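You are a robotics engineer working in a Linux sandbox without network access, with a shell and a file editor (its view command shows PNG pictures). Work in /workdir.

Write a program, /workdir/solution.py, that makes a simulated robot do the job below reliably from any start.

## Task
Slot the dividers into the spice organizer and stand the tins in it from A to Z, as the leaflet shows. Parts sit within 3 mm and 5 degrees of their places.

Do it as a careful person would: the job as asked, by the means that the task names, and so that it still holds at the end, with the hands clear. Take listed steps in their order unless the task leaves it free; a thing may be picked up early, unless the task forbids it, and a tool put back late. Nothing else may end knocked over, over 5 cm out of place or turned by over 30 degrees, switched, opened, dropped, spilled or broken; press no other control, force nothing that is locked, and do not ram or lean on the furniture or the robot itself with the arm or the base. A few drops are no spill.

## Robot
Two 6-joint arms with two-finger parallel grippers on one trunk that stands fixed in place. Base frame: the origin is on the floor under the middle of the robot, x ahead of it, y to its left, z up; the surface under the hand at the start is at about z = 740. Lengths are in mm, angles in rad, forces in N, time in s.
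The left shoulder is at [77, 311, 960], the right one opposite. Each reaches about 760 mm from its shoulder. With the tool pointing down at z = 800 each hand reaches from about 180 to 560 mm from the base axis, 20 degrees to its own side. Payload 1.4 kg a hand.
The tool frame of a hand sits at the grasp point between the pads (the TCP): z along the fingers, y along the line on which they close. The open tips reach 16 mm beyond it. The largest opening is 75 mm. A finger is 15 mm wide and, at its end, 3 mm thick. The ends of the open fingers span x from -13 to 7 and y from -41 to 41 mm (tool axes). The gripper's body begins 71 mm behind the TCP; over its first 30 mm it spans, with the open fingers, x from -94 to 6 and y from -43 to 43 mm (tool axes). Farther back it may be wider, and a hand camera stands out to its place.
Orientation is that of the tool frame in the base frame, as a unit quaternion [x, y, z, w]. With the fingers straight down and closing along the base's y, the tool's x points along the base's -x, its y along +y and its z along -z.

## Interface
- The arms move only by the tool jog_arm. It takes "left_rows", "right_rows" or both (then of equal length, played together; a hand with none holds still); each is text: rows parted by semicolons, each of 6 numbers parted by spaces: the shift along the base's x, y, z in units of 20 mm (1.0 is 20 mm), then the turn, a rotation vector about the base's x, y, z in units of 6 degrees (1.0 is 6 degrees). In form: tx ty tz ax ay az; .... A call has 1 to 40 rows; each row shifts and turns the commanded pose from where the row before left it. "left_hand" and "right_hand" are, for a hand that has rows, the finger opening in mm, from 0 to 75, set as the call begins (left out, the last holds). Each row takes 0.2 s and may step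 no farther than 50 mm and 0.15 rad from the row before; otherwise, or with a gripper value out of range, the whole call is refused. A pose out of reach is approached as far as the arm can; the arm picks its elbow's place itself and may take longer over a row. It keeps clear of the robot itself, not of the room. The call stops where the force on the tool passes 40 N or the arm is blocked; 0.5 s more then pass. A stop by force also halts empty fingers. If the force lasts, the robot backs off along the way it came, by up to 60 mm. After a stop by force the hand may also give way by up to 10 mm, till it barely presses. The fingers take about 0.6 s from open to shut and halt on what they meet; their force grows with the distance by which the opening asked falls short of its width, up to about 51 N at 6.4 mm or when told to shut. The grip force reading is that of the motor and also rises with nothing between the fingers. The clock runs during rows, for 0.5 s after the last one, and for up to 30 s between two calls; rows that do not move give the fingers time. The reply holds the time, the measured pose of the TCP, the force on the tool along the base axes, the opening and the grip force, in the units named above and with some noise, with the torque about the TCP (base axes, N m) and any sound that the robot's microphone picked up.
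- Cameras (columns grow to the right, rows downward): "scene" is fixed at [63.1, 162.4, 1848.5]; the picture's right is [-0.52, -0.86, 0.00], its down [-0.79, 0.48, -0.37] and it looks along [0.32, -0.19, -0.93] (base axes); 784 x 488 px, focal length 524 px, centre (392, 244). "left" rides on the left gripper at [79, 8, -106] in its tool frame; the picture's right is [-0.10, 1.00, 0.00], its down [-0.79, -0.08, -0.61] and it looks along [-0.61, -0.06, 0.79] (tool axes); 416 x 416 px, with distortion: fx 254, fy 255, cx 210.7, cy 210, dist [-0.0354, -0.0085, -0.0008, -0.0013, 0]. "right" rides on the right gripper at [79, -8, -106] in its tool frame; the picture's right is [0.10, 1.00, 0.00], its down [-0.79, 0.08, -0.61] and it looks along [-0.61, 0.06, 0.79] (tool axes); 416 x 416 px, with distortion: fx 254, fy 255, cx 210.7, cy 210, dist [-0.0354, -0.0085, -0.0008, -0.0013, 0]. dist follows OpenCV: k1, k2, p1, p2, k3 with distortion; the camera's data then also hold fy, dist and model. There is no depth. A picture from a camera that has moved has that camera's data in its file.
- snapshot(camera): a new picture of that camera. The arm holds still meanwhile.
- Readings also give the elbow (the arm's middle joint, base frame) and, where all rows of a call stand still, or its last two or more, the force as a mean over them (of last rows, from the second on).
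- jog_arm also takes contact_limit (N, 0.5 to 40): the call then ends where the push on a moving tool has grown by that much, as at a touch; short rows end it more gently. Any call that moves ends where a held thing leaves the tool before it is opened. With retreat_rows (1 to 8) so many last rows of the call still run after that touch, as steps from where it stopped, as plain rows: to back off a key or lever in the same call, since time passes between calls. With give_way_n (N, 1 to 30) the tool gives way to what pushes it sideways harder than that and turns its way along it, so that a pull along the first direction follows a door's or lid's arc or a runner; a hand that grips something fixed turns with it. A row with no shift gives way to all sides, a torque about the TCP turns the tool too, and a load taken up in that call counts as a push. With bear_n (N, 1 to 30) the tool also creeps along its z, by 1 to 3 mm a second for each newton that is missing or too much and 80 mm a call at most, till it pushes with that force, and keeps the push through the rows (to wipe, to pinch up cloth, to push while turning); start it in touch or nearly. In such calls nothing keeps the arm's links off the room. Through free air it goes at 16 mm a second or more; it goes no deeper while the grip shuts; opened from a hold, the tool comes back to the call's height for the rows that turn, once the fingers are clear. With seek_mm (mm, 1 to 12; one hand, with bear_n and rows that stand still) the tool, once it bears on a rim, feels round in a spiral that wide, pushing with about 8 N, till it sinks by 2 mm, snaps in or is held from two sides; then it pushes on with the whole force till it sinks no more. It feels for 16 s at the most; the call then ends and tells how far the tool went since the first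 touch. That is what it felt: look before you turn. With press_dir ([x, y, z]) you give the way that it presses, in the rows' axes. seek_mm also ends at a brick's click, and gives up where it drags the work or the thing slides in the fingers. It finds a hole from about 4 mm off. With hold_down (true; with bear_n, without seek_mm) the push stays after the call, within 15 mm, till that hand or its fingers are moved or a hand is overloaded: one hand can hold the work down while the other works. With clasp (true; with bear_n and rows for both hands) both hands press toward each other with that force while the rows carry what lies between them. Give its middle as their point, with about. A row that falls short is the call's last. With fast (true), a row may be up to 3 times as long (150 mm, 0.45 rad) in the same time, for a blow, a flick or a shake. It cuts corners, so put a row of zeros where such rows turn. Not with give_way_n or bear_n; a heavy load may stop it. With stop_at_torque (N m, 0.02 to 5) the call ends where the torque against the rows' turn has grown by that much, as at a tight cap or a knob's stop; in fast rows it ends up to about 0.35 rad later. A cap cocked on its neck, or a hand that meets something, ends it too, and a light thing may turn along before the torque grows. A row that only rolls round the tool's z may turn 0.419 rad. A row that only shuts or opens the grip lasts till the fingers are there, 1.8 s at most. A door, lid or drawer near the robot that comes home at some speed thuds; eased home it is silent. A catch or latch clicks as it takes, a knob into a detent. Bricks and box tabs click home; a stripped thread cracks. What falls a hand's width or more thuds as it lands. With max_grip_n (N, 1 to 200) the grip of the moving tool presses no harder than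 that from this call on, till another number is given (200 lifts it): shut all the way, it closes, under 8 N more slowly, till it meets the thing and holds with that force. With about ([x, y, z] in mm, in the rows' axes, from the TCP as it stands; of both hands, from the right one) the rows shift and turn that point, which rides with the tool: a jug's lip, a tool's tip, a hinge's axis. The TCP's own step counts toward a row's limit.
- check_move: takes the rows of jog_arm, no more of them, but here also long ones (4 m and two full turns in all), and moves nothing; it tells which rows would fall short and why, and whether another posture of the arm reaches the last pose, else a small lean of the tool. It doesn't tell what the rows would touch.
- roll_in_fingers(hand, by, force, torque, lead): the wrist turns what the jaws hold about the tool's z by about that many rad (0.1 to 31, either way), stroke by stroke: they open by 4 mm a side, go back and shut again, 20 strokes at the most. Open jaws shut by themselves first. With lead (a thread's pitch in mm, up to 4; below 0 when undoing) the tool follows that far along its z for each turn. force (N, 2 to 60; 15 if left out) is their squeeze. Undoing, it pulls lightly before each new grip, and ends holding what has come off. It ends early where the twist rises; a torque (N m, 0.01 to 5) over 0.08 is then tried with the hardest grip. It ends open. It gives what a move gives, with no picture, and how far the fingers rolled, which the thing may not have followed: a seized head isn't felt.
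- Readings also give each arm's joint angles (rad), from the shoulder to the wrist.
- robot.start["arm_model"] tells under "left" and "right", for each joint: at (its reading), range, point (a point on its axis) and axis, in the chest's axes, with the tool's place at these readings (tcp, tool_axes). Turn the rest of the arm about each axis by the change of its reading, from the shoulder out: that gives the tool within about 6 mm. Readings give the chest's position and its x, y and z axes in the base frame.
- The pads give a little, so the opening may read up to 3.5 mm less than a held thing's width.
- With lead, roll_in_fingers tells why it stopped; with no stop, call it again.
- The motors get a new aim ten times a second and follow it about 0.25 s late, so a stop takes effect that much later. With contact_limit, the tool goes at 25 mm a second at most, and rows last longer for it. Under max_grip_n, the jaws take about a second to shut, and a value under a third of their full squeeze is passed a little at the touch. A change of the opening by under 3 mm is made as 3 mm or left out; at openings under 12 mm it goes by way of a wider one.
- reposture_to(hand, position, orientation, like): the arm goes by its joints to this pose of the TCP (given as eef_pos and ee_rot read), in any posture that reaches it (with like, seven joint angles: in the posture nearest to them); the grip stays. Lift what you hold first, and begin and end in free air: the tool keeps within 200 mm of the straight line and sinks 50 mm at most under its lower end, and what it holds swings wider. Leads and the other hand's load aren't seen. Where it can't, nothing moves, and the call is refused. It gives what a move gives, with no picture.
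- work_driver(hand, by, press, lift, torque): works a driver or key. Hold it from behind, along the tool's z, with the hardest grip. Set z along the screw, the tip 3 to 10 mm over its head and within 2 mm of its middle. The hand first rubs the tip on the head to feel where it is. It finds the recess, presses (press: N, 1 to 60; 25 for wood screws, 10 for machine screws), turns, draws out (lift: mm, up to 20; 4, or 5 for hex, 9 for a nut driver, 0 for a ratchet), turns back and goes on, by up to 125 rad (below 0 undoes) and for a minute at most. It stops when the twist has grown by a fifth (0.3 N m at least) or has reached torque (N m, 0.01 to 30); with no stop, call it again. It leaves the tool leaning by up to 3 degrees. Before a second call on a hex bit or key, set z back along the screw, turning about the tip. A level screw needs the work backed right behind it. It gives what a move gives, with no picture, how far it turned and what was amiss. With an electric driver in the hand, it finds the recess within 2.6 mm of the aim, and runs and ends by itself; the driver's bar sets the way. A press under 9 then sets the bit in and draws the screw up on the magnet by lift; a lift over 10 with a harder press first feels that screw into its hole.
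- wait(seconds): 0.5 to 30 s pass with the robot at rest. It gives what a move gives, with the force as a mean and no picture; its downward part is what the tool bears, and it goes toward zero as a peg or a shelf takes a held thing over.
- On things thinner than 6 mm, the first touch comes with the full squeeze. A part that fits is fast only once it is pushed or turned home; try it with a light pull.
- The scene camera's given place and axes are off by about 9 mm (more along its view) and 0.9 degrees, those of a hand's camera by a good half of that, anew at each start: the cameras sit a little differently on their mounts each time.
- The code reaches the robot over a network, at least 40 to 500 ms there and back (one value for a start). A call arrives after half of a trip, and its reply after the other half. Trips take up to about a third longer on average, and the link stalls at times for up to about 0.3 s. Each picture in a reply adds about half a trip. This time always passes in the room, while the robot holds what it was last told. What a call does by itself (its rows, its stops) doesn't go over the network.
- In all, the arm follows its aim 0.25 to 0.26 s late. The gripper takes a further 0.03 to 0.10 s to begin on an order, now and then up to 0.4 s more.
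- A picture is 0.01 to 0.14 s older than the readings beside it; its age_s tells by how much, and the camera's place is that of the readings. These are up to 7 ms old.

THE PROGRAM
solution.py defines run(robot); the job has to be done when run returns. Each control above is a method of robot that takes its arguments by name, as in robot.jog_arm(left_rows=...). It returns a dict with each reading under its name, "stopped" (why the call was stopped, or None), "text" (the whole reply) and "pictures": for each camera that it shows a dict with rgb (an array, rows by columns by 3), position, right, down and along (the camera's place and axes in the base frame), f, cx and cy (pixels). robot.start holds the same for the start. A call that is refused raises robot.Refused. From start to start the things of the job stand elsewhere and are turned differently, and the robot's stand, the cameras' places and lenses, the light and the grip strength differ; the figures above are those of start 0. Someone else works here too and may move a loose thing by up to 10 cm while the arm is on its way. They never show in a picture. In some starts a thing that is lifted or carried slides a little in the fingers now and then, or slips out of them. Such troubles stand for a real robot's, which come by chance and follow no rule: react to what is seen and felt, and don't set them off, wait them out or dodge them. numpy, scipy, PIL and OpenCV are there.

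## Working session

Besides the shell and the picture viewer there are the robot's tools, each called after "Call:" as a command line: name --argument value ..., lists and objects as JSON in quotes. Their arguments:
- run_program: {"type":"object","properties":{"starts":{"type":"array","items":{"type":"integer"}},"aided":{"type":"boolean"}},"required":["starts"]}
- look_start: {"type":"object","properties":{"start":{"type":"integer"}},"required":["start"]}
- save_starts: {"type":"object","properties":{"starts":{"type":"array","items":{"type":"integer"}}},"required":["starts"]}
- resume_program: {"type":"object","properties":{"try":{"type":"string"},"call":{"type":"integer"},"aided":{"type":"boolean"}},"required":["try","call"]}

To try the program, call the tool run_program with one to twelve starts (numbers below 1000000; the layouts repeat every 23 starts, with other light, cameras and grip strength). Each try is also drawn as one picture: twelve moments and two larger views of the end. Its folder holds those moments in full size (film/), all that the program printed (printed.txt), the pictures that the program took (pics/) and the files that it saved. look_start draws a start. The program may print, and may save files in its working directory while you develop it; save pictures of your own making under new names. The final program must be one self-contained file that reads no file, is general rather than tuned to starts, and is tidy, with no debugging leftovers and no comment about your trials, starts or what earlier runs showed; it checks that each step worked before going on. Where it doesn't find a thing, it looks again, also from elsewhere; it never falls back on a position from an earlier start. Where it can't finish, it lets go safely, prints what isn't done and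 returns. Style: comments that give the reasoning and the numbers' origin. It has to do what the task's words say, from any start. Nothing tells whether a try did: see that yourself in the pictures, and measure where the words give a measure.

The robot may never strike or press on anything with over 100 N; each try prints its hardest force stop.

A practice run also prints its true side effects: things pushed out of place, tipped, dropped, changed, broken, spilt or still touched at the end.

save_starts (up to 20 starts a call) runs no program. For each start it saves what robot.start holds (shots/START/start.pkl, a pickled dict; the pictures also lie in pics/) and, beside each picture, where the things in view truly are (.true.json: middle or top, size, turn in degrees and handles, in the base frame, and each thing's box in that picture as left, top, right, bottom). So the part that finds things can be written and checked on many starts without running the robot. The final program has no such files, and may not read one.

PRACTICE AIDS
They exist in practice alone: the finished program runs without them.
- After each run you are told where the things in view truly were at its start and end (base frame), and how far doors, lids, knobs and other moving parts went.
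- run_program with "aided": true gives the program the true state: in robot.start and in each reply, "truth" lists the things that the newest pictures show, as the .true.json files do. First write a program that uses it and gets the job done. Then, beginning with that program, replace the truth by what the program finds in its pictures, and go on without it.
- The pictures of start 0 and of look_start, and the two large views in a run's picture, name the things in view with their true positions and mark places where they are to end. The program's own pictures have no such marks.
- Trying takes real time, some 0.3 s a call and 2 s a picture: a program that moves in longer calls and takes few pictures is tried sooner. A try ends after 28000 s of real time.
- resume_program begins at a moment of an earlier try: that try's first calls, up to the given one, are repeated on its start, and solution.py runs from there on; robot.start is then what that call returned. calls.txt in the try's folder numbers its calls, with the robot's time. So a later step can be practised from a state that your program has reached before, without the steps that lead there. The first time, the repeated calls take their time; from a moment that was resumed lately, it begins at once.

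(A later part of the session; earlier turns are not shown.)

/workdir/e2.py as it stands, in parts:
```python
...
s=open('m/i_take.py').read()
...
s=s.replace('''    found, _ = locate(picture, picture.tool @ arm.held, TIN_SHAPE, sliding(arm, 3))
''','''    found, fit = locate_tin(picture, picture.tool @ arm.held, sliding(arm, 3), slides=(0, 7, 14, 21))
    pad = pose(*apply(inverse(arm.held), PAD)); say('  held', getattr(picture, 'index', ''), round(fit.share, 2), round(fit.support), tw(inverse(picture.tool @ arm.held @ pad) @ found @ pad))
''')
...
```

```bash
cd /workdir && cat m/k_main.py
```

```text
# ---------------------------------------------------------------- choosing hand, grip and way

@dataclass
class Handling:
    """How one kind of part is held."""
    grips: np.ndarray            # tool poses in the part's frame
    costs: np.ndarray            # how awkward each grip is in itself
    usual: int                   # so many of them suit a standing part; the rest are for one that has fallen
    yaws: np.ndarray             # the turns about its upright that leave it the same
    wide: float                  # the opening in the open
    narrow: float                # the opening in the organizer
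    moves: list                  # the poses through which it goes on its way in, from its place
    flat: np.ndarray             # its pose when it lies along x, from the point under its middle
    footprint: tuple             # the half sides of what it then covers, with the fingers beside it


def divider_handling(shape, offsets):
    """Close to the robot's deck the hand has to roll aside; the divider then follows the pads as they shut."""
    grips = np.array([*product(offsets, [25], range(0, 46, 5), [0]), *product(offsets, [28], (0, 15), (17, -17, 28, -28))])
    offsets, _, leans, rolls = np.abs(grips.T)
    way = threadings(shape)[0]
    moves = [over_slot(way.half, stop) for stop in (*way.first(), *way.second())]
    flat = pose(y=DIVIDER_HEIGHT / 2, z=DIVIDER_HALF) @ turn("x", np.pi / 2)
    return Handling(np.array([grip_at(*grip) for grip in grips]), offsets / 10 + ((leans - 10) / 25) ** 2 + rolls / 4,
                    len(grips), np.array([0, np.pi]), 20, 14, moves, flat, (shape.half[0], DIVIDER_HEIGHT / 2 + 10))


def tin_handling():
    """Grips as x, z, lean, roll and cost. The pads go 13 mm below the lid, so that the tips stay above the dividers."""
    grips = [(0, 57, lean, 0, (lean / 35) ** 2) for lean in range(0, 66, 5)]
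    # At the end of the reach, only a grip high up on the lid keeps the camera off the table.
    grips += [(0, 63, 69, 0, 5), (4, 63, 69, 0, 7), (0, 67, 73, 0, 8), (4, 67, 73, 0, 10)]
    usual = len(grips)
    # A lying tin can be taken with the camera over its lid and stood up; one on its lid, by its foot and laid down.
    grips += [(-2, 55, lean, 0, 3) for lean in (-45, -52)] + [(0, 13, lean, 0, 3) for lean in (135, 215, 225, 235)]
    # Taken a little above its middle, a lying tin can be laid down another way.
    grips += [(side * (3 + lean // 40 * 4), 35, side * 90 + lean, roll, 2 + abs(roll) / 10 + lean // 40)
              for side, lean, roll in product((1, -1), (0, 20, 35, 45, 54), (0, 20, -20))]
    flat = pose(x=-TIN_HEIGHT / 2, z=TIN_RADIUS) @ turn("y", np.pi / 2)
    return Handling(np.array([grip_at(*grip[:4]) for grip in grips]), np.array(grips)[:, 4],
                    usual, np.arange(0, 360, 7.5) * DEG, 56, 48, [], flat, (TIN_HEIGHT / 2, TIN_RADIUS + 10))


# A short divider is best held by its middle. The long one is held between two of the short ones.
HANDLING = {SHORT_SHAPE: divider_handling(SHORT_SHAPE, (0, 15, 28)),
            LONG_SHAPE: divider_handling(LONG_SHAPE, (-22, -27, -32, 23, 28, 33)), TIN_SHAPE: tin_handling()}
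RELAY_COST = 6.0                 # for setting a part down on the way


def bare_spots(bench, part, half, headings, most):
    """Places between the arms on which something with these half sides could stand clear of all but the part."""
    grid, room = bench.bare
    things = np.array([other.pose[:2, 3] for other in bench.parts if other.pose is not None] + [bench.box[:2, 3]])
    along = np.linspace(-1, 1, 9)[:, None] * [half[0] - half[1], 0, 0]
    points = grid[::3, ::3][(room[::3, ::3] > 20) & (grid[::3, ::3, 0] > min(things[:, 0].min(), 300))]
    spots, solids = [], bench.solids(but=[part])
    for point in sorted(points, key=lambda point: max(np.linalg.norm(point - shoulder(hand)) for hand in SIDE)):
        if len(spots) < most and all(apart(pose(*point), spot) > 40 for spot in spots):
            for spot in pose(*point) @ turn("z", np.array(headings) * DEG):
                foot = apply(spot, along)
                cells = np.clip(np.rint((foot - grid[0, 0])[:, :2] / BARE_STEP).astype(int), 0, np.array(room.shape) - 1)
                if min(room[tuple(cells.T)].min(), *(solid.distance(foot).min() - 12 for solid in solids)) > half[1] + 10:
                    spots.append(spot)
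    return spots


def relay_spots(bench, part):
    """Poses in which the part could be put down on its way."""
    how = HANDLING[part.shape]
    standing = bare_spots(bench, part, part.shape.half, [0] if part.shape is TIN_SHAPE else range(0, 180, 30), 16)
    lying = bare_spots(bench, part, how.footprint, range(0, 360, 60), 16 * lies(part.pose))
    return standing + [spot @ how.flat for spot in lying]


@dataclass
class Move:
    cost: float
    arm: Arm
    grip: np.ndarray
    start: np.ndarray            # the part's pose, turned so that the grip fits it
    goal: np.ndarray             # the same where it is to stand next
    final: bool = True           # whether that is in the organizer


def plan(arms, bench, part, home):
    """The cheapest next move, if any: straight to the part's place, or first to a spot from which it gets there."""
    how = HANDLING[part.shape]
    grips = how.grips if lies(part.pose) else how.grips[:how.usual]

    def costs_at(place, moves=()):
        opening = how.narrow if within(bench.box, BOX_HALF, place[:3, 3]) else how.wide
        return [grip_costs(arm, part, place, grips, opening, moves) for arm in arms]

    def cheapest(taking, placing):
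        costs = [first + then + how.costs[:len(grips)] for (first, _), (then, _) in zip(taking, placing)]
        k, grip = np.unravel_index(np.argmin(costs), np.shape(costs))
        return Move(costs[k][grip], arms[k], grips[grip], taking[k][1][grip], placing[k][1][grip])

    taking, placing = costs_at(part.pose), costs_at(bench.box @ home, how.moves)
    for arm, (costs, _) in zip(arms, taking):
        if any(holder.part is part for holder in arms):          # then hand and grip are given
            costs[:] = np.inf
        if arm.part is part:
            costs[np.argmin([np.linalg.norm(to_twist(arm.held @ grip) * [1, 1, 1, 99, 99, 99]) for grip in grips])] = 0
    best = cheapest(taking, placing)
    relays = [costs_at(spot) for spot in relay_spots(bench, part)] if best.cost > RELAY_COST + 2 else []
    direct = [cheapest(there, placing).cost for there in relays]
    for there, cost in zip(relays, direct):
        twice = RELAY_COST + min(cheapest(there, further).cost + rest for further, rest in zip(relays, direct))
        move = cheapest(taking, there)
        move.cost, move.final = move.cost + RELAY_COST + min(cost, twice), False
        best = min(best, move, key=lambda option: option.cost)
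    if not np.isfinite(best.cost):
        return None
    say('PLAN', part.name, best.arm.hand, 'lean', round(np.arctan2(-best.grip[0, 2], -best.grip[2, 2]) / DEG), 'x', apply(best.grip, PAD)[0].round(), 'roll', round(np.arcsin(best.grip[1, 2]) / DEG), 'cost', round(best.cost, 1), best.final or (best.goal[:2, 3], lies(best.goal)), part.pose[:2, 3])
    return best


# ---------------------------------------------------------------- picking up what has fallen

SPARE = 12.0                     # the fingertips are to touch what a flat thing lies on, so room is checked higher up
PASSING_OPENING = 26.0           # each arm may be 5 mm off where they meet


def pick_up(arms, part):
    """Take a lying part for which no usual grip will do: a divider by its edges, a tin by its ends or far askew."""
    if part.shape is TIN_SHAPE:
        askew = [(3 * side, 90 * side + lean, roll) for side, lean, roll in product((1, -1), (20, 35, 48), (38, -38))]
        options, opening, spare, own = [(0, 0, 90)] + askew, 75, 0, 0
    else:
        offsets = (-40, -28, 0, 28, 40) if part.shape is SHORT_SHAPE else (-82, -28, 28, 82)
        options, opening, spare = list(product(offsets, range(-30, 46, 15), (90, -90))), 54, SPARE
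        # The best pinch is straight down and leaves most of the divider free for the other hand.
        own = [(lean / 30) ** 2 + abs(x - 40) / 20 for x, lean, _ in options]
    grips = np.array([grip_at(x, part.shape.height / 2, lean, roll) @ pose(z=-5) for x, lean, roll in options])
    costs, places = zip(*[grip_costs(arm, part, pose(z=spare) @ part.pose, grips, opening) for arm in arms])
    costs = np.array(costs) + own
    k, grip = np.unravel_index(costs.argmin(), costs.shape)
    if not np.isfinite(costs[k, grip]):
        raise Trouble(f"neither hand gets at the {part.name}")
    place = pose(z=-spare) @ places[k][grip]
    say('CROSSWISE', arms[k].hand, options[grip], costs[k, grip].round(1), place[:3, 3])
    part.tried.append(place @ grips[grip])
    take(arms[k], part, place, grips[grip], opening)


def hands_apart(tools, openings):
    """The gap between two hands."""
    (first, second), (near, far) = zip(*[(apply(tool, spheres[:, :3]), spheres[:, 3])
                                         for tool, spheres in zip(tools, map(hand_spheres, openings))])
    return (np.linalg.norm(first[:, None] - second, axis=-1) - near[:, None] - far).min()


def meeting(giver):
    """A pose in the air for the pinched divider, and a grip with which the other hand can take it there; or None."""
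    taker, part, how, openings = giver.other, giver.part, HANDLING[giver.part.shape], (giver.opening, PASSING_OPENING)
    x, y, heading, roll = np.array(list(product((310, 380, 450), (-90, 0, 90), range(0, 360, 15), (30, 45, 60)))).T
    places = pose(x, y, CRUISE_Z + 50) @ turn("z", heading * DEG) @ turn("x", np.sign(giver.held[2, 1]) * -roll * DEG)
    grips = np.array([turn("z", yaw) @ grip for yaw in how.yaws for grip in how.grips])
    tools = places[:, None] @ grips
    costs = np.maximum(posture_cost(taker, tools), posture_cost(taker, tools @ pose(z=-110))) + repeating(tools, part.tried)
    costs += posture_cost(giver, places @ inverse(giver.held))[:, None] + np.tile(how.costs, len(how.yaws)) / 3
    costs += [5 * np.exp(-hands_apart((inverse(giver.held), grip), openings) / 15) for grip in grips]
    options, cheapest = [], np.argsort(costs, axis=None)[:min(300, np.isfinite(costs).sum())]
    for place, grip in zip(*np.unravel_index(cheapest, costs.shape)):
        both = places[place] @ inverse(giver.held), tools[place, grip]
        read = [forward(arm.hand, arm.joints_for(tool)) for arm, tool in zip((giver, taker), both)]
        gap = min(hands_apart(both, openings), hands_apart(read, openings) - 10)
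        if gap > 5 and clearance(both[0], giver.spheres(), giver.bench.solids(but=[part])) > 20:
            options.append((costs[place, grip] + 10 * np.exp(-gap / 10), place, grip))
    if not options:
        return None
    _, place, grip = min(options)
    say('MEET', x[place], y[place], heading[place], roll[place], apply(grips[grip], PAD).round(), round(lean_of(grips[grip]) / DEG), 'cost', round(min(options)[0], 1))
    yaw, grip = divmod(grip, len(how.grips))
    giver.held = giver.held @ turn("z", how.yaws[yaw])
    return places[place] @ turn("z", how.yaws[yaw]), how.grips[grip]


def pass_on(giver, place, grip):
    """Hand a divider that is pinched by its edges to the other hand, which takes it by its faces."""
    taker, part, lay = giver.other, giver.part, giver.part.pose
    part.tried.append(place @ grip)
    taker.park()
    giver.travel(place @ inverse(giver.held))
    taker.travel(before(place, grip, 110), make_way=False, opening=PASSING_OPENING)
    try:
        part.pose = giver.tool @ giver.held
        taker.slide(before(part.pose, grip, 70))
        sight(taker, taker.look(), part, 4.5)
        grasp(taker, part, grip, PASSING_OPENING)
    except Trouble:
        taker.slide(taker.aim @ pose(z=-60), before(place, grip, 110))
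        raise
    finally:
        part.pose, part.lost = lay, False
    giver.part = None
    giver.grip(60)
    giver.slide(giver.aim @ pose(z=-110))
    giver.park()


# ---------------------------------------------------------------- the job

def advance(arms, bench, part, home):
    """Make the next move that brings a part to its place in the organizer."""
    holder = next((arm for arm in arms if arm.part is part), None)
    if holder is not None and crosswise(inverse(holder.held)):
        met = None if part.shape is TIN_SHAPE else meeting(holder)
        return put_away(arms, bench) if met is None else pass_on(holder, *met)
    how, move = HANDLING[part.shape], plan(arms, bench, part, home)
    if move is None and holder is None and lies(part.pose):
        return pick_up(arms, part)
    if move is None:
        raise Trouble(f"neither arm can bring the {part.name} to its place")
    home = inverse(bench.box) @ move.goal
    if part.home is None:
        if move.arm.part is None:
            inside = within(bench.box, BOX_HALF, part.pose[:3, 3])
            part.tried.append(move.start @ move.grip)
            take(move.arm, part, move.start, move.grip, how.narrow if inside else how.wide)
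        part.tried.append(move.goal @ move.grip)
        if not move.final:
            return set_down(move.arm, move.goal)
        if part.shape is not TIN_SHAPE:
            return slot_in(move.arm, home, squared(move.grip, part.shape), how.narrow)
        stand_in(move.arm, home, how.narrow)
        part.tried.clear()
        if lean_of(move.grip) > 27 * DEG:        # then the next move finds a steeper view of it
            return
    part.tried.append(move.goal @ move.grip)
    centre(move.arm, part, home, move.grip, how.narrow)


def bring(arms, bench, part, home):
    """Bring a part to its place in the organizer. After any trouble, look again and choose anew."""
    trouble, told = None, set()
    for _ in range(12):
        try:
            for arm in arms if trouble else ():
                arm.rise()
            if isinstance(trouble, BoxMoved):
                find_box_again(arms, bench)
            trouble = None
            if part.lost:
                search(arms, bench, part)
            advance(arms, bench, part, home)
        except Trouble as new:
            trouble = new
            if str(trouble) not in told:
                told.add(str(trouble))
                print(trouble)
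            say('TROUBLE', trouble)
        if part.done:
            return part.tried.clear()
        if isinstance(trouble, Missing):
            break
    put_away(arms, bench)


def put_away(arms, bench):
    """Put whatever a hand still holds on a bare spot that it reaches, else where it came from, else on the organizer."""
    for arm in [arm for arm in arms if arm.part is not None]:
        home = bench.box @ dict(steps_of(bench))[arm.part.name]
        last = home if arm.part.shape is TIN_SHAPE else on_rim(home, side=1)
        for spot in relay_spots(bench, arm.part) + [arm.part.pose, last]:
            if arm.part is not None:
                grips = inverse(arm.held)[None]
                (cost,), (place,) = grip_costs(arm, arm.part, pose(z=SPARE) @ spot, grips, arm.opening + 17)
                if np.isfinite(cost):
                    with suppress(Trouble):
                        set_down(arm, pose(z=-SPARE) @ place)


def steps_of(bench):
    """The name of each part with its place in the organizer's frame, in the leaflet's order."""
    grooves = [pose(x, 0, BOX_FLOOR) @ turn("z", np.pi / 2) for x in GROOVES]
    grooves.sort(key=lambda home: -(bench.box @ home)[1, 3])
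    return list(zip([part.name for part in bench.parts], grooves + [pose(z=BOX_FLOOR)] + CELLS))


def open_steps(bench):
    return [(name, home) for name, home in steps_of(bench)
            if not any(part.name == name and part.done and apart(part.home, home) < 10 for part in bench.parts)]


def assemble(arms, bench):
    """Take the open steps in their order. All that follows needs the dividers, but no tin needs another."""
    for name, home in open_steps(bench):
        alike = [part for part in bench.parts if part.name == name]
        part = min(alike, key=lambda part: (part.done, part.lost, part.lost or part.pose[0, 3]))
        checkpoint(arms, part.name)
        bring(arms, bench, part, home)
        if not part.done: say('TROUBLE GIVEN UP', part.name)
        if not part.done and part.shape is not TIN_SHAPE:
            raise Trouble(f"the {part.name} is not in")


def set_up(robot):
    bench = Bench()
    bench.parts = ([Part("short divider", SHORT_SHAPE) for _ in GROOVES] + [Part("long divider", LONG_SHAPE)]
                   + [Part(f"{spice} tin", TIN_SHAPE) for spice in SPICES])
    arms = [Arm(robot, hand, bench) for hand in SIDE]
    arms[0].other, arms[1].other = arms[1], arms[0]
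    return arms, bench


def work(arms, bench):
    """Do what is open, check all tins, and put right what the check found; up to three times over."""
    checks = 0
    for _ in range(7):
        try:
            if bench.bare is None:
                survey(arms, bench)
            assemble(arms, bench)
            if checks == 3:
                return
            checkpoint(arms, 'inspect')
            inspect(arms, bench, dict(steps_of(bench)))
            checks += 1
            if not open_steps(bench):
                return
        except Trouble as trouble:
            print(trouble)
            say('TROUBLE ROUND', trouble)
            if isinstance(trouble, BoxMoved):
                with suppress(Trouble):
                    find_box_again(arms, bench)


def report(bench):
    missing = [part.name for part in bench.parts if not part.done]
    if missing:
        return print("Not done: " + ", ".join(missing))
    homes = dict(steps_of(bench))
    offset, name = max((apart(part.home, homes[part.name]), part.name) for part in bench.parts if part.shape is TIN_SHAPE)
    print(f"All dividers and tins are in. The {name} is farthest from its place, by {offset:.1f} mm.")


def run(robot):
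    arms, bench = set_up(robot)
    try:
        work(arms, bench)
    except Exception as error:       # a refused call, or anything else unforeseen: nothing is to stay in the hands
        print("Stopping:", repr(error))
        say('EXCEPTION', __import__('traceback').format_exc())
        with suppress(robot.Refused):
            put_away(arms, bench)
    for arm in arms:
        with suppress(Trouble, robot.Refused):
            arm.park()
    report(bench)
```

```bash
cd /workdir && cat m/g_motion.py; awk '$2>420 && $2<1130 && $4=="snapshot"{printf "%s@%s ",$1,$2}' runs/057_start180/calls.txt; echo; ls runs/057_start180/pics | grep png | sort -n | tr '\n' ' '
```

```text
# ---------------------------------------------------------------- moving an arm

class Trouble(Exception):
    """A step did not go as planned; the caller looks again and decides what to do."""


class Missing(Trouble):
    """A search of the whole table has not found a part."""


class BoxMoved(Trouble):
    """The organizer is not where it was."""


def between(start, end, shift_step, turn_step=4 * DEG):
    """Poses on the straight way from start (left out) to end."""
    shift, rotation = end[:3, 3] - start[:3, 3], to_twist(inverse(start) @ end)[3:]
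    count = int(max(1, np.ceil(np.linalg.norm(shift) / shift_step), np.ceil(np.linalg.norm(rotation) / turn_step)))
    return [pose(*shift * k) @ start @ from_twist(np.r_[0, 0, 0, rotation * k]) for k in np.linspace(0, 1, count + 1)[1:]]


class Arm(Calibration):
    """One arm. All poses are true ones; the calibration turns them into what the motors are told."""

    def __init__(self, robot, hand, bench):
        super().__init__(hand)
        self.robot, self.bench, self.reply = robot, bench, robot.start
        self.command = self.reading          # rows count from the last command, not from the reading
        self.part, self.held = None, None    # what the hand holds, and its pose in the tool frame
        self.other = None                    # the other arm

    @property
    def reading(self):
        return frame(Rotation.from_quat(self.reply[self.hand + "_ee_rot"]).as_matrix(), self.reply[self.hand + "_eef_pos"])

    @property
    def tool(self):
        """Where the tool has got to."""
        return self.tool_at(joints_for(self.hand, self.reading))

    @property
    def aim(self):
        """Where the tool was last told to be."""
        return self.tool_at(joints_for(self.hand, self.command))

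    @property
    def opening(self):
        return self.reply[self.hand + "_gripper_width"]

    def look(self):
        """A new picture, in which what the hand holds is left out."""
        picture = Picture(self, self.robot.snapshot(camera=self.hand)["pictures"][self.hand], self.opening)
        if self.part is not None:
            picture.cover_part(self.part.shape, picture.tool @ self.held)
        return picture

    def play(self, path, rest=2, opening=None, touching=False, **options):
        """Go through a list of joint readings, then rest for some rows. Tells why it stopped early, if it did.

        In free air the next move counts from where the tool came to rest. While it is touching something
        it counts from the command, so that the soft joints keep up their push.
        """
        commands = [self.command] + [forward(self.hand, joints) for joints in path]
        commands += commands[-1:] * rest
        if opening is not None:
            options[self.hand + "_hand"] = float(opening)
        for first in range(0, len(commands) - 1, 40):
            part = commands[first:first + 41]
            rows = [np.r_[(b[:3, 3] - a[:3, 3]) / 20, to_twist(b @ inverse(a))[3:] / (6 * DEG)]
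                    for a, b in zip(part, part[1:])]
            text = "; ".join(" ".join(f"{value:.5f}" for value in row) for row in rows)
            self.reply = self.robot.jog_arm(**{self.hand + "_rows": text}, **options)
            stopped = self.reply["stopped"] or ("out of reach" in self.reply["text"] and "out of reach")
            if stopped:
                break
        self.command = commands[-1] if touching and not stopped else self.reading
        if self.part is not None and ("left the tool" in (stopped or "") or self.opening < self.part.shape.half[1] / 2.5):
            part, self.part = self.part, None
            place = self.tool @ self.held
            part.pose, part.lost = pose(*place[:2, 3], TABLE_Z) @ turn("z", heading_of(place)), True
            raise Trouble(f"the {part.name} slipped out of the fingers")
        return stopped

    def reachable(self, tool):
        """The pose itself or, if it is a little too far, the nearest one that leaves 5 mm of reach to spare."""
        inward = shoulder(self.hand) - (tool @ inverse(WRIST_TO_TOOL))[:3, 3]
        options = pose(*np.outer(inward / np.linalg.norm(inward), np.arange(0, 25, 0.5))) @ tool
        joints = self.joints_for(options)
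        return options[np.argmax((joint_room(joints) > 0.03) & (joints[:, 2] > STRAIGHT_ELBOW + 0.28))]

    def line(self, stops, step):
        return [self.joints_for(self.reachable(at)) for a, b in zip(stops, stops[1:]) for at in between(a, b, step)]

    def arc(self, start, goal):
        """The way on which all joints turn evenly, so that none leaves its range; it starts and ends softly."""
        start, end = self.joints_for(start), self.joints_for(goal)
        pace = 1.0 if self.part is None else 0.4     # a load is carried gently, so that it is not flung if it slips
        for count in range(1, 400):
            share = np.linspace(0, 1, count + 1)[:, None]
            path = start + (end - start) * (share - np.sin(2 * np.pi * share) / (3 * np.pi))
            tools = forward(self.hand, path)
            steps = np.abs([to_twist(inverse(a) @ b) for a, b in zip(tools, tools[1:])])
            if (np.linalg.norm(steps.reshape(-1, 2, 3), axis=2) < pace * np.array([40, 0.14])).all():
                return list(path[1:])

    def slide(self, *goals, step=15.0, **options):
        """Go to each of the tool poses in a straight line."""
        return self.play(self.line([self.aim, *goals], step), **options)

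    def settle(self, goal, step=8.0, tolerance=0.7):
        """Go to a pose in free air. Friction leaves the tool about 1 mm off, anew each time, so try till it is near."""
        for again in range(6):
            if self.slide(goal, step=step, rest=2) or apart(self.tool, goal) < tolerance * (1 + again / 6):
                break

    def grip(self, opening, **options):
        return self.play([], rest=5, opening=opening, **options)

    def spheres(self):
        """The outline of the hand and of what it holds."""
        spheres = hand_spheres(self.opening)
        if self.part is not None:
            (length, width), height = self.part.shape.half, self.part.shape.height
            points = list(product(np.linspace(-length, length, int(length / 12) + 2), (-width, width), (0, height)))
            spheres = np.vstack([spheres, np.c_[apply(self.held, points), np.zeros(len(points))]])
        return spheres

    def obstacles(self):
        """What stands on the table, the other hand's load, and endlessly tall blocks round that hand and its arm."""
        tool, spheres, load = self.other.tool, hand_spheres(self.other.opening), self.other.part
        upright = pose(*tool[:2, 3], TABLE_Z) @ turn("z", yaw_of(tool))
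        centres = apply(inverse(upright) @ tool, spheres[:, :3])[:, :2]
        low, high = (centres - spheres[:, 3:]).min(0), (centres + spheres[:, 3:]).max(0)
        hand = Solid(upright @ pose(*(low + high) / 2), (high - low) / 2 + ARM_MARGIN, np.inf, 30.0)
        solids = self.bench.solids(but=(self.part, load)) + [hand, links_of(self.other.hand, tool)]
        if load is not None:
            solids.append(Solid(tool @ self.other.held, load.shape.half + ARM_MARGIN, load.shape.height + ARM_MARGIN))
        return solids

    def raised(self, tool, extra=0.0):
        """The pose above this one in which hand and load pass over all tins."""
        spheres = self.spheres()
        lowest = (apply(tool, spheres[:, :3])[:, 2] - spheres[:, 3]).min()
        return self.reachable(pose(z=max(0, CRUISE_Z + extra - lowest)) @ tool)

    def drawn_in(self, tool, radius):
        """The pose turned upright and drawn back towards the shoulder, short of the leaflet."""
        out = tool[:2, 3] - shoulder(self.hand)[:2]
        heading = np.arctan2(out[1], out[0])
        yaw = heading + np.clip(wrapped(yaw_of(tool) - heading), -1.2, 1.2)
        place = shoulder(self.hand)[:2] + out * min(1, radius / np.linalg.norm(out))
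        return self.raised(hand_pose([*place, tool[2, 3]], yaw, 0.6 * lean_of(tool)), 25)

    def route(self, goal):
        """A way up, over and down to a tool pose, and its smallest gap: the first of a few that keeps well clear."""
        start, solids, best = self.aim, self.obstacles(), ([], -np.inf)
        for extra, radius in ((0, None), (25, None), (50, None), (0, 440), (0, 360), (0, 280), (0, 220)):
            stops = [self.raised(start, extra), self.raised(goal, extra)]
            if radius:
                stops[1:1] = self.drawn_in(start, radius), self.drawn_in(goal, radius)
            if joint_room(self.joints_for(np.array(stops[1:]))).min() < 0:
                continue
            over = [joints for a, b in zip(stops, stops[1:]) for joints in self.arc(a, b)]
            gap = arm_clearance(self.hand, np.array([self.tool_at(joints) for joints in over]), self.spheres(), solids).min()
            if gap > best[1]:
                best = self.line([start, stops[0]], 20) + over + self.line([stops[-1], goal], 15), gap
            if gap > 14:
                break
        return best

    def travel(self, goal, make_way=True, **options):
        """Go to a tool pose through free air; the other arm makes way if need be."""
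        path, gap = self.route(goal)
        if gap < 14 and make_way and self.other.part is None:
            self.other.park()
            path, gap = self.route(goal)
        if gap < 2:
            raise Trouble(f"there is no free way for the {self.hand} arm")
        stopped = self.play(path, rest=3, **options)
        if stopped and (stopped != "out of reach" or np.linalg.norm((self.tool - goal)[:3, 3]) > 8):
            reached = np.argmin(np.abs(path - joints_for(self.hand, self.reading)).max(1))
            self.play(self.arc(self.aim, self.tool_at(path[max(reached - 4, 0)])))       # back off the way it came
            raise Trouble(f"the {self.hand} arm was stopped on its way: {stopped}")

    def rise(self):
        """Go straight up until hand and load are above all tins."""
        self.slide(self.raised(self.aim), step=12)

    def polar(self, radius, inward, z, lean):
        """A tool pose that faces away from the shoulder; inward is its heading towards the other arm, in degrees."""
        yaw = -SIDE[self.hand] * inward * DEG
        position = shoulder(self.hand) * [1, 1, 0] + [radius * np.cos(yaw), radius * np.sin(yaw), z]
        return hand_pose(position, yaw, lean * DEG)

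    def park(self):
        """Wait at the robot's side, out of the other arm's way."""
        rest = self.polar(250, -45, 970, 0)
        if np.linalg.norm((self.tool - rest)[:3, 3]) > 30:
            self.travel(rest, make_way=False)

    def view(self, point, distance, aside, lean):
        """A picture of the point from about this distance, aside and lean (degrees); None if it is out of reach."""
        outward = np.arctan2(*(point - shoulder(self.hand))[1::-1])
        tool = viewpoint(self, point, distance, outward + aside * DEG, lean * DEG, self.bench.solids(but=[self.part]))
        if tool is None:
            return None
        self.travel(tool, opening=None if self.part else 75)
        return self.look()
197@426.4 198@426.6 200@430.9 201@431.2 205@437.9 206@438.1 211@448.3 214@452.7 222@485.7 223@485.9 225@489.8 226@490.1 230@505.7 231@506.0 233@511.9 234@512.1 241@529.6 242@529.9 244@533.6 245@533.8 249@549.5 250@549.7 252@555.8 253@556.1 260@572.6 261@572.9 263@576.6 264@576.8 268@592.4 269@592.7 271@598.9 272@599.1 278@613.7 279@614.0 281@617.7 282@618.0 286@633.1 287@633.3 289@639.5 290@639.8 296@653.3 297@653.5 299@657.2 300@657.5 304@673.1 305@673.4 307@679.6 308@679.9 314@694.5 315@694.7 317@698.7 318@699.0 322@714.8 323@715.1 325@721.2 326@721.4 333@738.1 334@738.4 336@742.3 337@742.6 341@758.1 342@758.3 344@764.6 345@764.9 351@779.6 352@779.9 363@799.5 364@799.8 366@803.7 367@803.9 371@819.4 372@819.7 374@826.0 375@826.3 385@861.4 395@878.5 398@883.1 406@919.5 407@919.7 409@923.8 410@924.1 414@940.1 415@940.4 417@946.6 418@946.9 426@966.8 427@967.0 431@978.3 433@984.6 437@1001.9 443@1025.3 444@1025.6 448@1036.6 450@1043.0 454@1060.2 459@1077.0 474@1113.7 477@1118.5 
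000_left.png 000_right.png 000_scene.png 004_left.png 006_left.png 009_left.png 011_left.png 014_left.png 016_left.png 019_left.png 021_left.png 024_left.png 026_left.png 029_left.png 031_left.png 034_left.png 038_right.png 041_right.png 043_right.png 046_right.png 048_right.png 051_right.png 053_right.png 056_right.png 059_right.png 061_right.png 064_right.png 066_right.png 069_right.png 072_right.png 075_right.png 085_right.png 086_left.png 088_right.png 089_left.png 093_right.png 094_left.png 096_right.png 097_left.png 102_right.png 103_left.png 109_right.png 112_right.png 120_right.png 121_left.png 123_right.png 124_left.png 128_right.png 129_left.png 131_right.png 132_left.png 136_right.png 137_left.png 143_right.png 147_right.png 155_right.png 156_left.png 158_right.png 159_left.png 163_right.png 164_left.png 166_right.png 167_left.png 171_right.png 172_left.png 178_right.png 181_right.png 189_right.png 190_left.png 192_right.png 193_left.png 196_right.png 197_left.png 200_right.png 201_left.png 205_right.png 206_left.png 212_right.png 215_right.png 223_right.png 224_left.png 226_right.png 227_left.png 230_right.png 231_left.png 233_right.png 234_left.png 239_right.png 240_left.png 245_right.png 248_right.png 258_right.png 259_left.png 261_right.png 262_left.png 266_right.png 267_left.png 270_right.png 271_left.png 278_right.png 279_left.png 281_right.png 282_left.png 287_right.png 288_left.png 290_right.png 291_left.png 298_right.png 299_left.png 302_right.png 303_left.png 307_right.png 308_left.png 310_right.png 311_left.png 318_right.png 319_left.png 321_right.png 322_left.png 326_right.png 327_left.png 330_right.png 331_left.png 337_right.png 338_left.png 340_right.png 341_left.png 345_right.png 347_left.png 349_right.png 350_left.png 356_right.png 357_left.png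 359_right.png 360_left.png 365_right.png 366_left.png 368_right.png 369_left.png 376_right.png 377_left.png 379_right.png 380_left.png 385_right.png 386_left.png 388_right.png 389_left.png 395_right.png 396_left.png 408_right.png 409_left.png 411_right.png 412_left.png 416_right.png 417_left.png 419_right.png 420_left.png 431_right.png 441_right.png 445_right.png 453_right.png 454_left.png 456_right.png 457_left.png 462_right.png 463_left.png 465_right.png 466_left.png 474_right.png 475_left.png 479_right.png 481_right.png 486_right.png 492_right.png 493_left.png 497_right.png 499_right.png 504_right.png 509_right.png 525_left.png 528_left.png 534_left.png 535_right.png 540_left.png 542_left.png 550_left.png 
```

```bash
cd /workdir && cat > t97.py <<'E'
import sys,glob,cv2,numpy as np,os
d,a,b=sys.argv[1],int(sys.argv[2]),int(sys.argv[3]);n=int(sys.argv[4]) if len(sys.argv)>4 else 4
F=[f for f in sorted(glob.glob(f'/workdir/runs/{d}/pics/*.png'),key=lambda f:int(os.path.basename(f).split('_')[0])) if a<=int(os.path.basename(f).split('_')[0])<=b and 'scene' not in f]
I=[]
for f in F:
    i=cv2.imread(f)[:330];cv2.putText(i,os.path.basename(f)[:-4],(3,18),0,.6,(0,255,255),2);I.append(i)
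while len(I)%n:I.append(I[0]*0)
cv2.imwrite('/workdir/v/s.png',np.vstack([np.hstack(I[k:k+n]) for k in range(0,len(I),n)]))
E
python3 t97.py 057_start180 239 291
```

```text
(no output)
```

View /workdir/v/s.png

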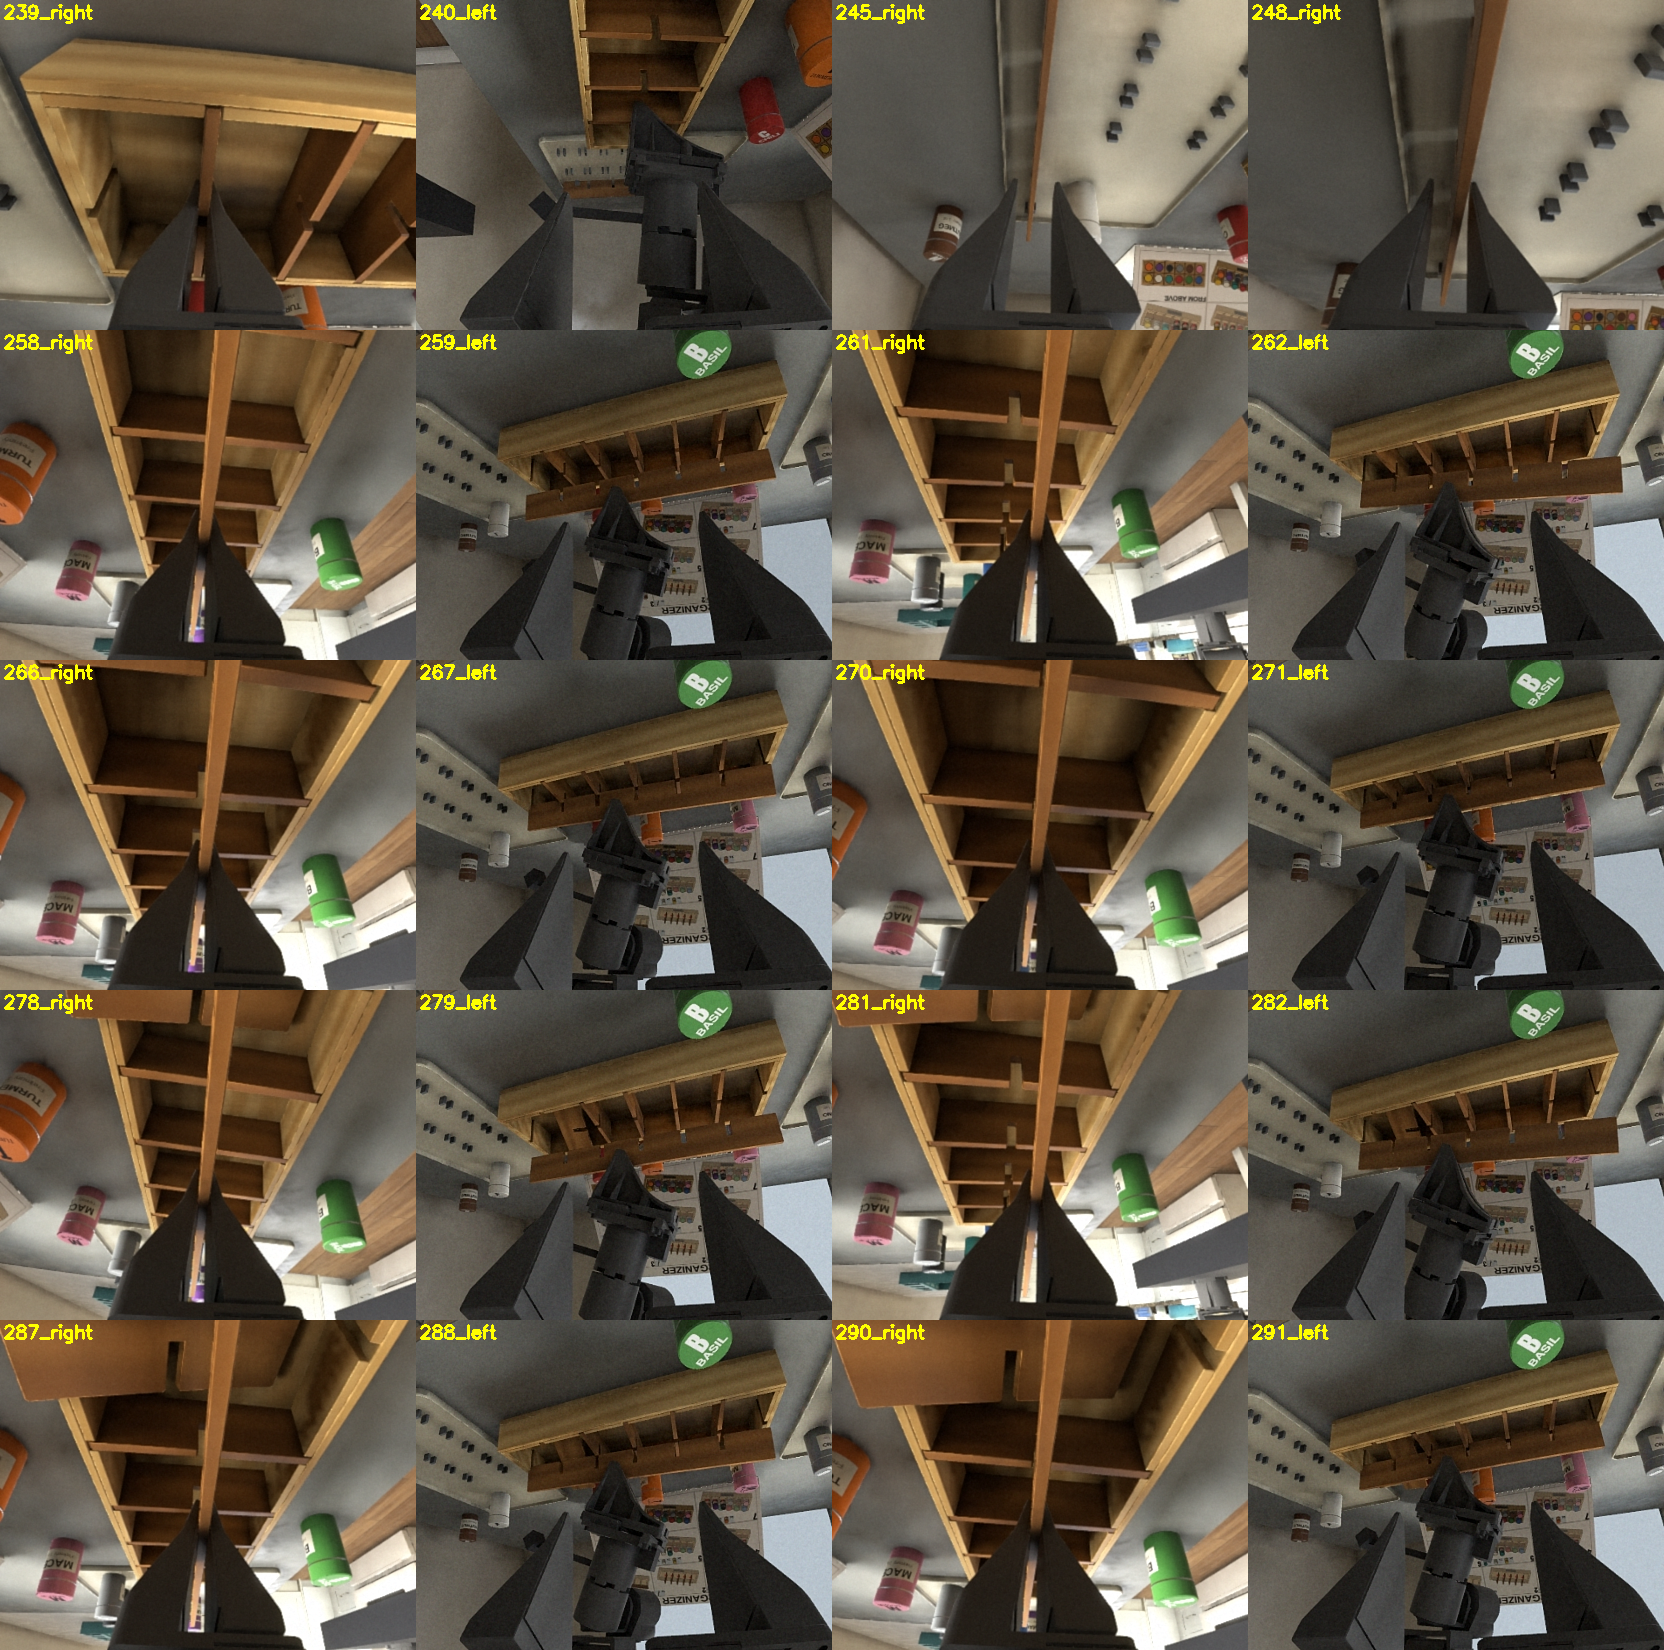

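```bash
cd /workdir && python3 - <<'E'
import cv2,numpy as np
d='runs/057_start180/pics/'
def g(n,box,s):
    x0,y0,x1,y1=box;i=cv2.resize(cv2.imread(d+n+'.png')[y0:y1,x0:x1],None,fx=s,fy=s,interpolation=cv2.INTER_CUBIC);i=np.clip(i*1.35,0,255).astype('u1');cv2.putText(i,n,(3,18),0,.6,(0,255,255),2);return i
A=[g(n+'_right',(0,0,416,200),2) for n in ('205','239','258','266','270','278')]
B=[g(n+'_left',(70,30,390,184),2.6) for n in ('259','267','271','279')]
B=[cv2.resize(b,(832,400)) for b in B]
I=A+B
cv2.imwrite('v/s.png',np.vstack([np.hstack(I[k:k+2]) for k in range(0,len(I),2)]))
E
```

```text
(no output)
```

View /workdir/v/s.png

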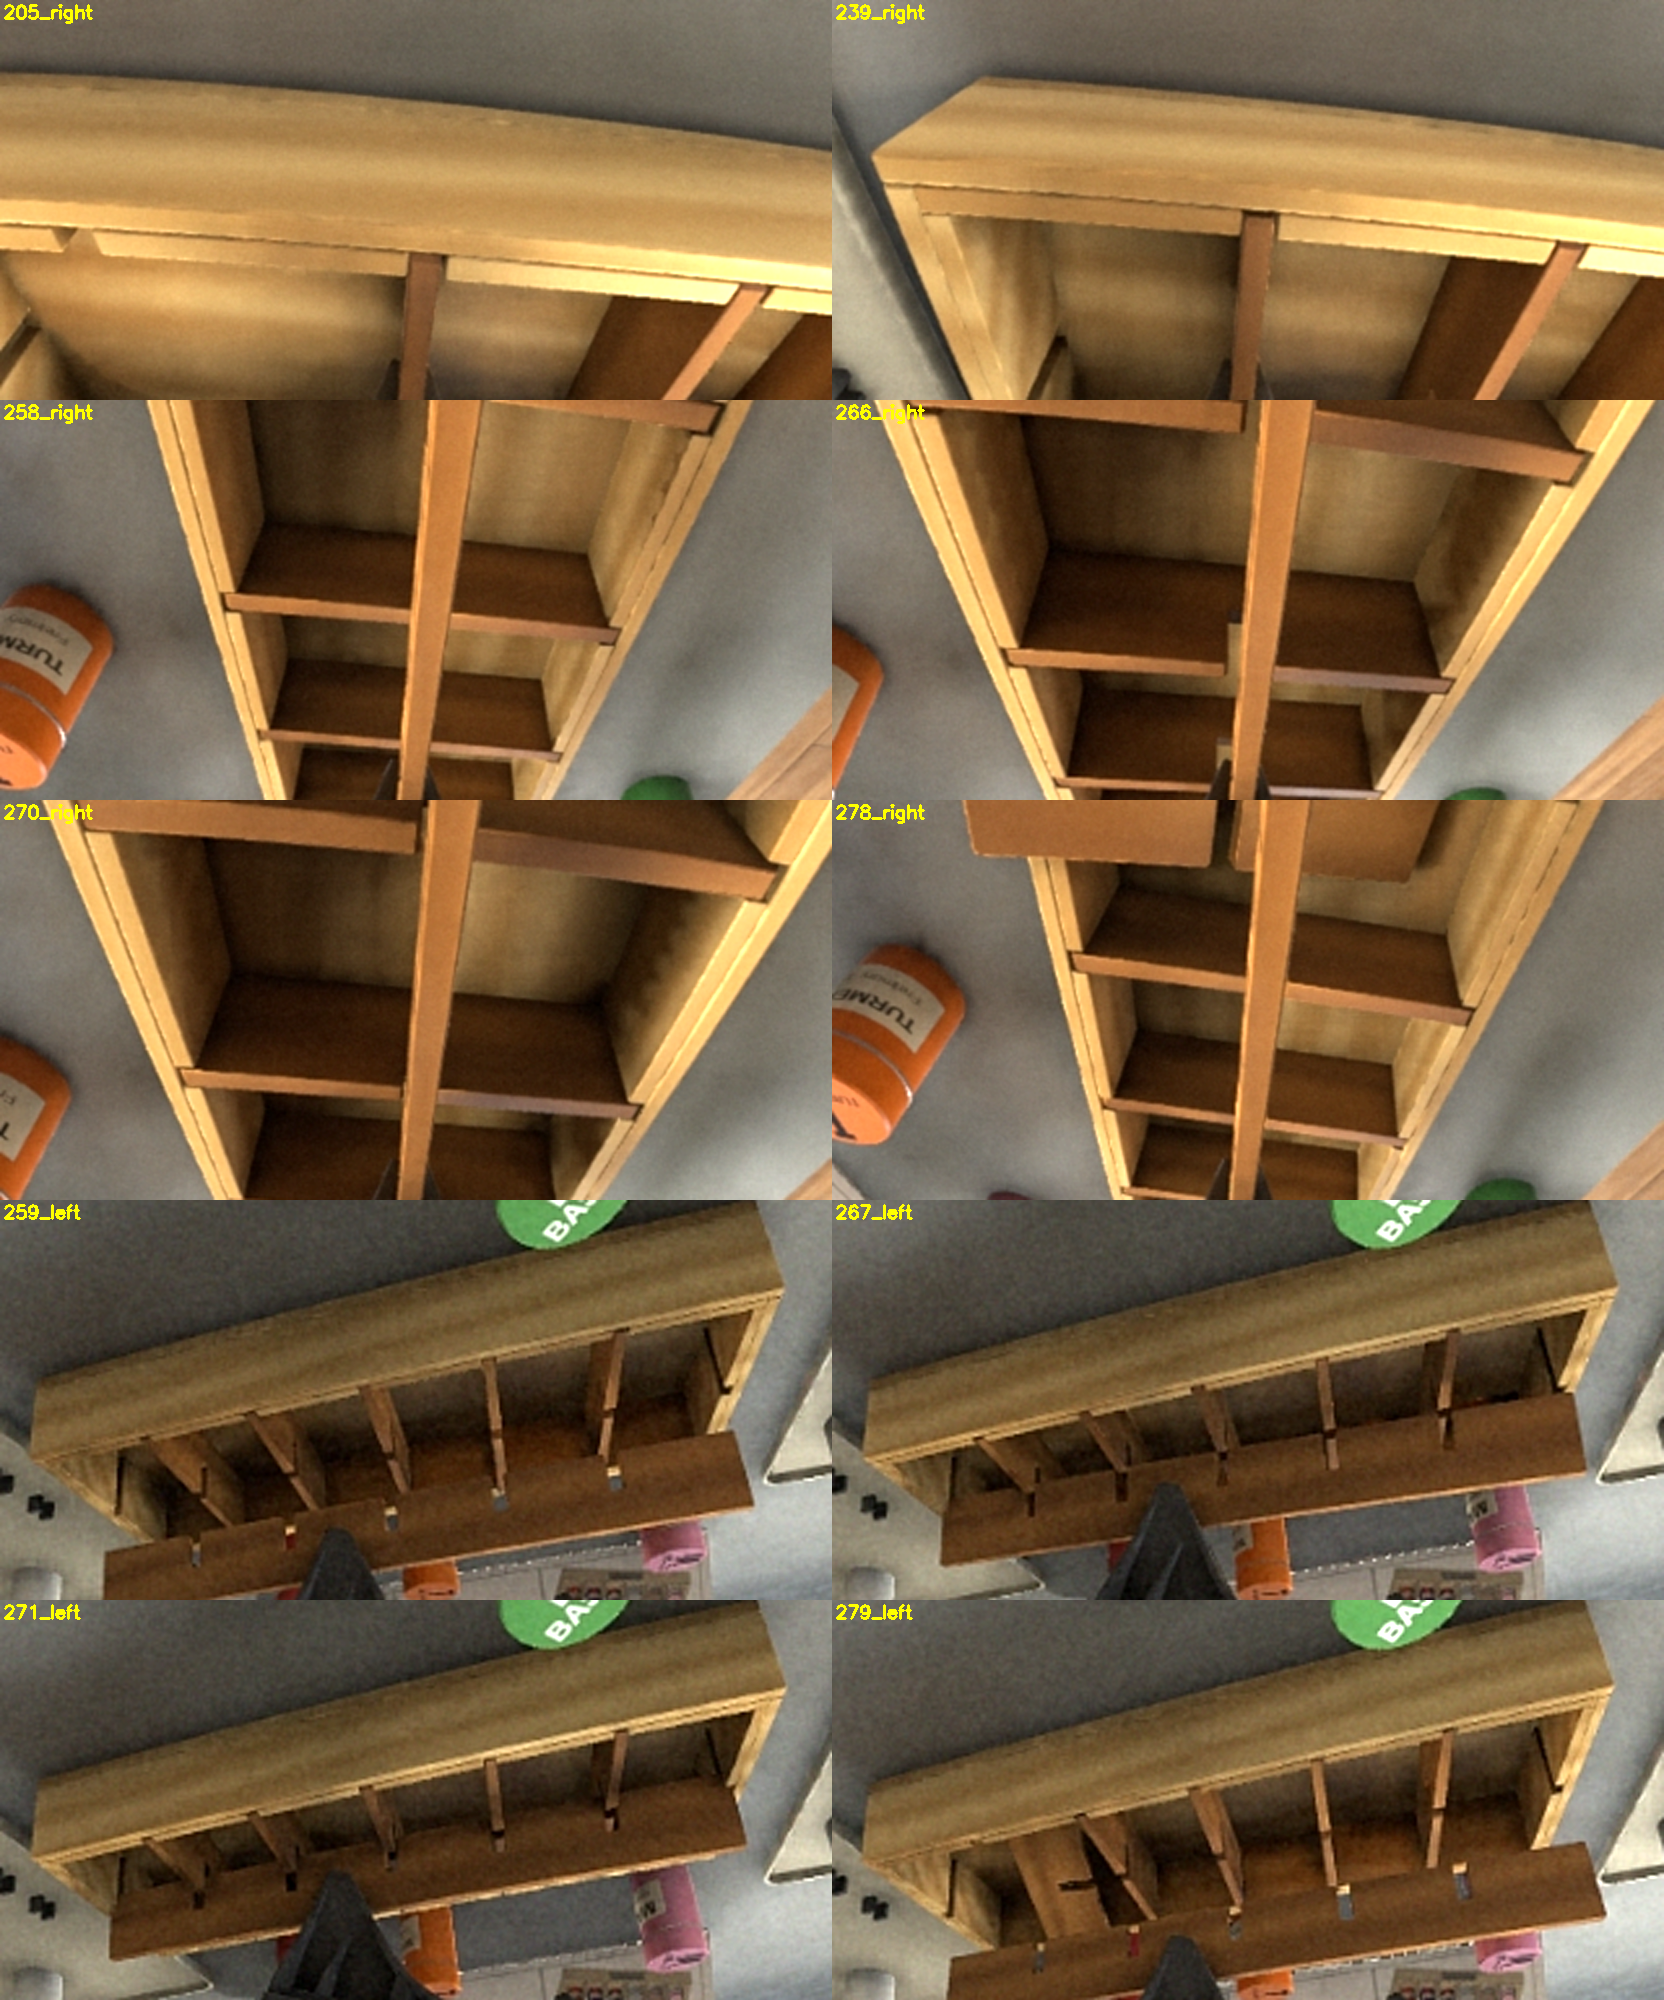

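```bash
cd /workdir && python3 t97.py 057_start180 416 499 5; awk '$1>=214 && $1<=245' runs/057_start180/calls.txt | tr '\n' ';'; echo;  awk '$1>=372 && $1<=460' runs/057_start180/calls.txt | tr '\n' ';'; cat runs/057_start180/pics/270_right.json
```

```text
214 452.7 s snapshot;215 454.6 s jog_arm;216 456.3 s jog_arm;217 458.8 s jog_arm;218 466.7 s jog_arm;219 475.5 s jog_arm;220 478.8 s jog_arm;221 485.5 s jog_arm;222 485.7 s snapshot;223 485.9 s snapshot;224 489.5 s jog_arm;225 489.8 s snapshot;226 490.1 s snapshot;227 492.9 s jog_arm;228 501.6 s jog_arm;229 505.5 s jog_arm;230 505.7 s snapshot;231 506.0 s snapshot;232 511.7 s jog_arm;233 511.9 s snapshot;234 512.1 s snapshot;235 515.4 s jog_arm;236 517.2 s jog_arm;237 519.5 s jog_arm;238 522.2 s jog_arm;239 525.0 s jog_arm;240 529.5 s jog_arm;241 529.6 s snapshot;242 529.9 s snapshot;243 533.4 s jog_arm;244 533.6 s snapshot;245 533.8 s snapshot;
372 819.7 s snapshot;373 825.9 s jog_arm;374 826.0 s snapshot;375 826.3 s snapshot;376 829.9 s jog_arm;377 831.8 s jog_arm;378 834.5 s jog_arm;379 837.2 s jog_arm;380 841.1 s jog_arm;381 842.4 s jog_arm;382 844.0 s jog_arm;383 854.7 s jog_arm;384 861.2 s jog_arm;385 861.4 s snapshot;386 864.4 s jog_arm;387 866.1 s jog_arm;388 867.8 s jog_arm;389 869.0 s jog_arm;390 870.3 s jog_arm;391 871.8 s jog_arm;392 873.7 s jog_arm;393 876.2 s jog_arm;394 878.3 s jog_arm;395 878.5 s snapshot;396 880.6 s jog_arm;397 882.9 s jog_arm;398 883.1 s snapshot;399 885.1 s jog_arm;400 886.8 s jog_arm;401 889.3 s jog_arm;402 897.4 s jog_arm;403 906.2 s jog_arm;404 912.7 s jog_arm;405 919.3 s jog_arm;406 919.5 s snapshot;407 919.7 s snapshot;408 923.7 s jog_arm;409 923.8 s snapshot;410 924.1 s snapshot;411 927.2 s jog_arm;412 936.0 s jog_arm;413 939.9 s jog_arm;414 940.1 s snapshot;415 940.4 s snapshot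;416 946.5 s jog_arm;417 946.6 s snapshot;418 946.9 s snapshot;419 950.4 s jog_arm;420 952.3 s jog_arm;421 954.8 s jog_arm;422 957.1 s jog_arm;423 959.6 s jog_arm;424 962.1 s jog_arm;425 966.6 s jog_arm;426 966.8 s snapshot;427 967.0 s snapshot;428 968.5 s jog_arm;429 970.1 s jog_arm;430 978.1 s jog_arm;431 978.3 s snapshot;432 984.4 s jog_arm;433 984.6 s snapshot;434 991.9 s jog_arm;435 1000.7 s jog_arm;436 1001.8 s jog_arm;437 1001.9 s snapshot;438 1003.4 s jog_arm;439 1004.7 s jog_arm;440 1015.4 s jog_arm;441 1018.6 s jog_arm;442 1025.2 s jog_arm;443 1025.3 s snapshot;444 1025.6 s snapshot;445 1027.0 s jog_arm;446 1028.7 s jog_arm;447 1036.5 s jog_arm;448 1036.6 s snapshot;449 1042.8 s jog_arm;450 1043.0 s snapshot;451 1050.2 s jog_arm;452 1059.0 s jog_arm;453 1060.1 s jog_arm;454 1060.2 s snapshot;455 1061.8 s jog_arm;456 1063.1 s jog_arm;457 1073.6 s jog_arm;458 1076.8 s jog_arm;459 1077.0 s snapshot;460 1080.0 s jog_arm;{"position": [489.8, -195.8, 880.8], "right": [-0.9985, -0.0438, -0.0318], "down": [-0.0497, 0.5125, 0.8572], "along": [-0.0212, 0.8576, -0.5139], "f": 254.0, "cx": 210.7, "cy": 210.0, "fy": 255.0, "dist": [-0.0354, -0.0085, -0.0008, -0.0013, 0], "model": "radial", "age_s": 0.035}
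```

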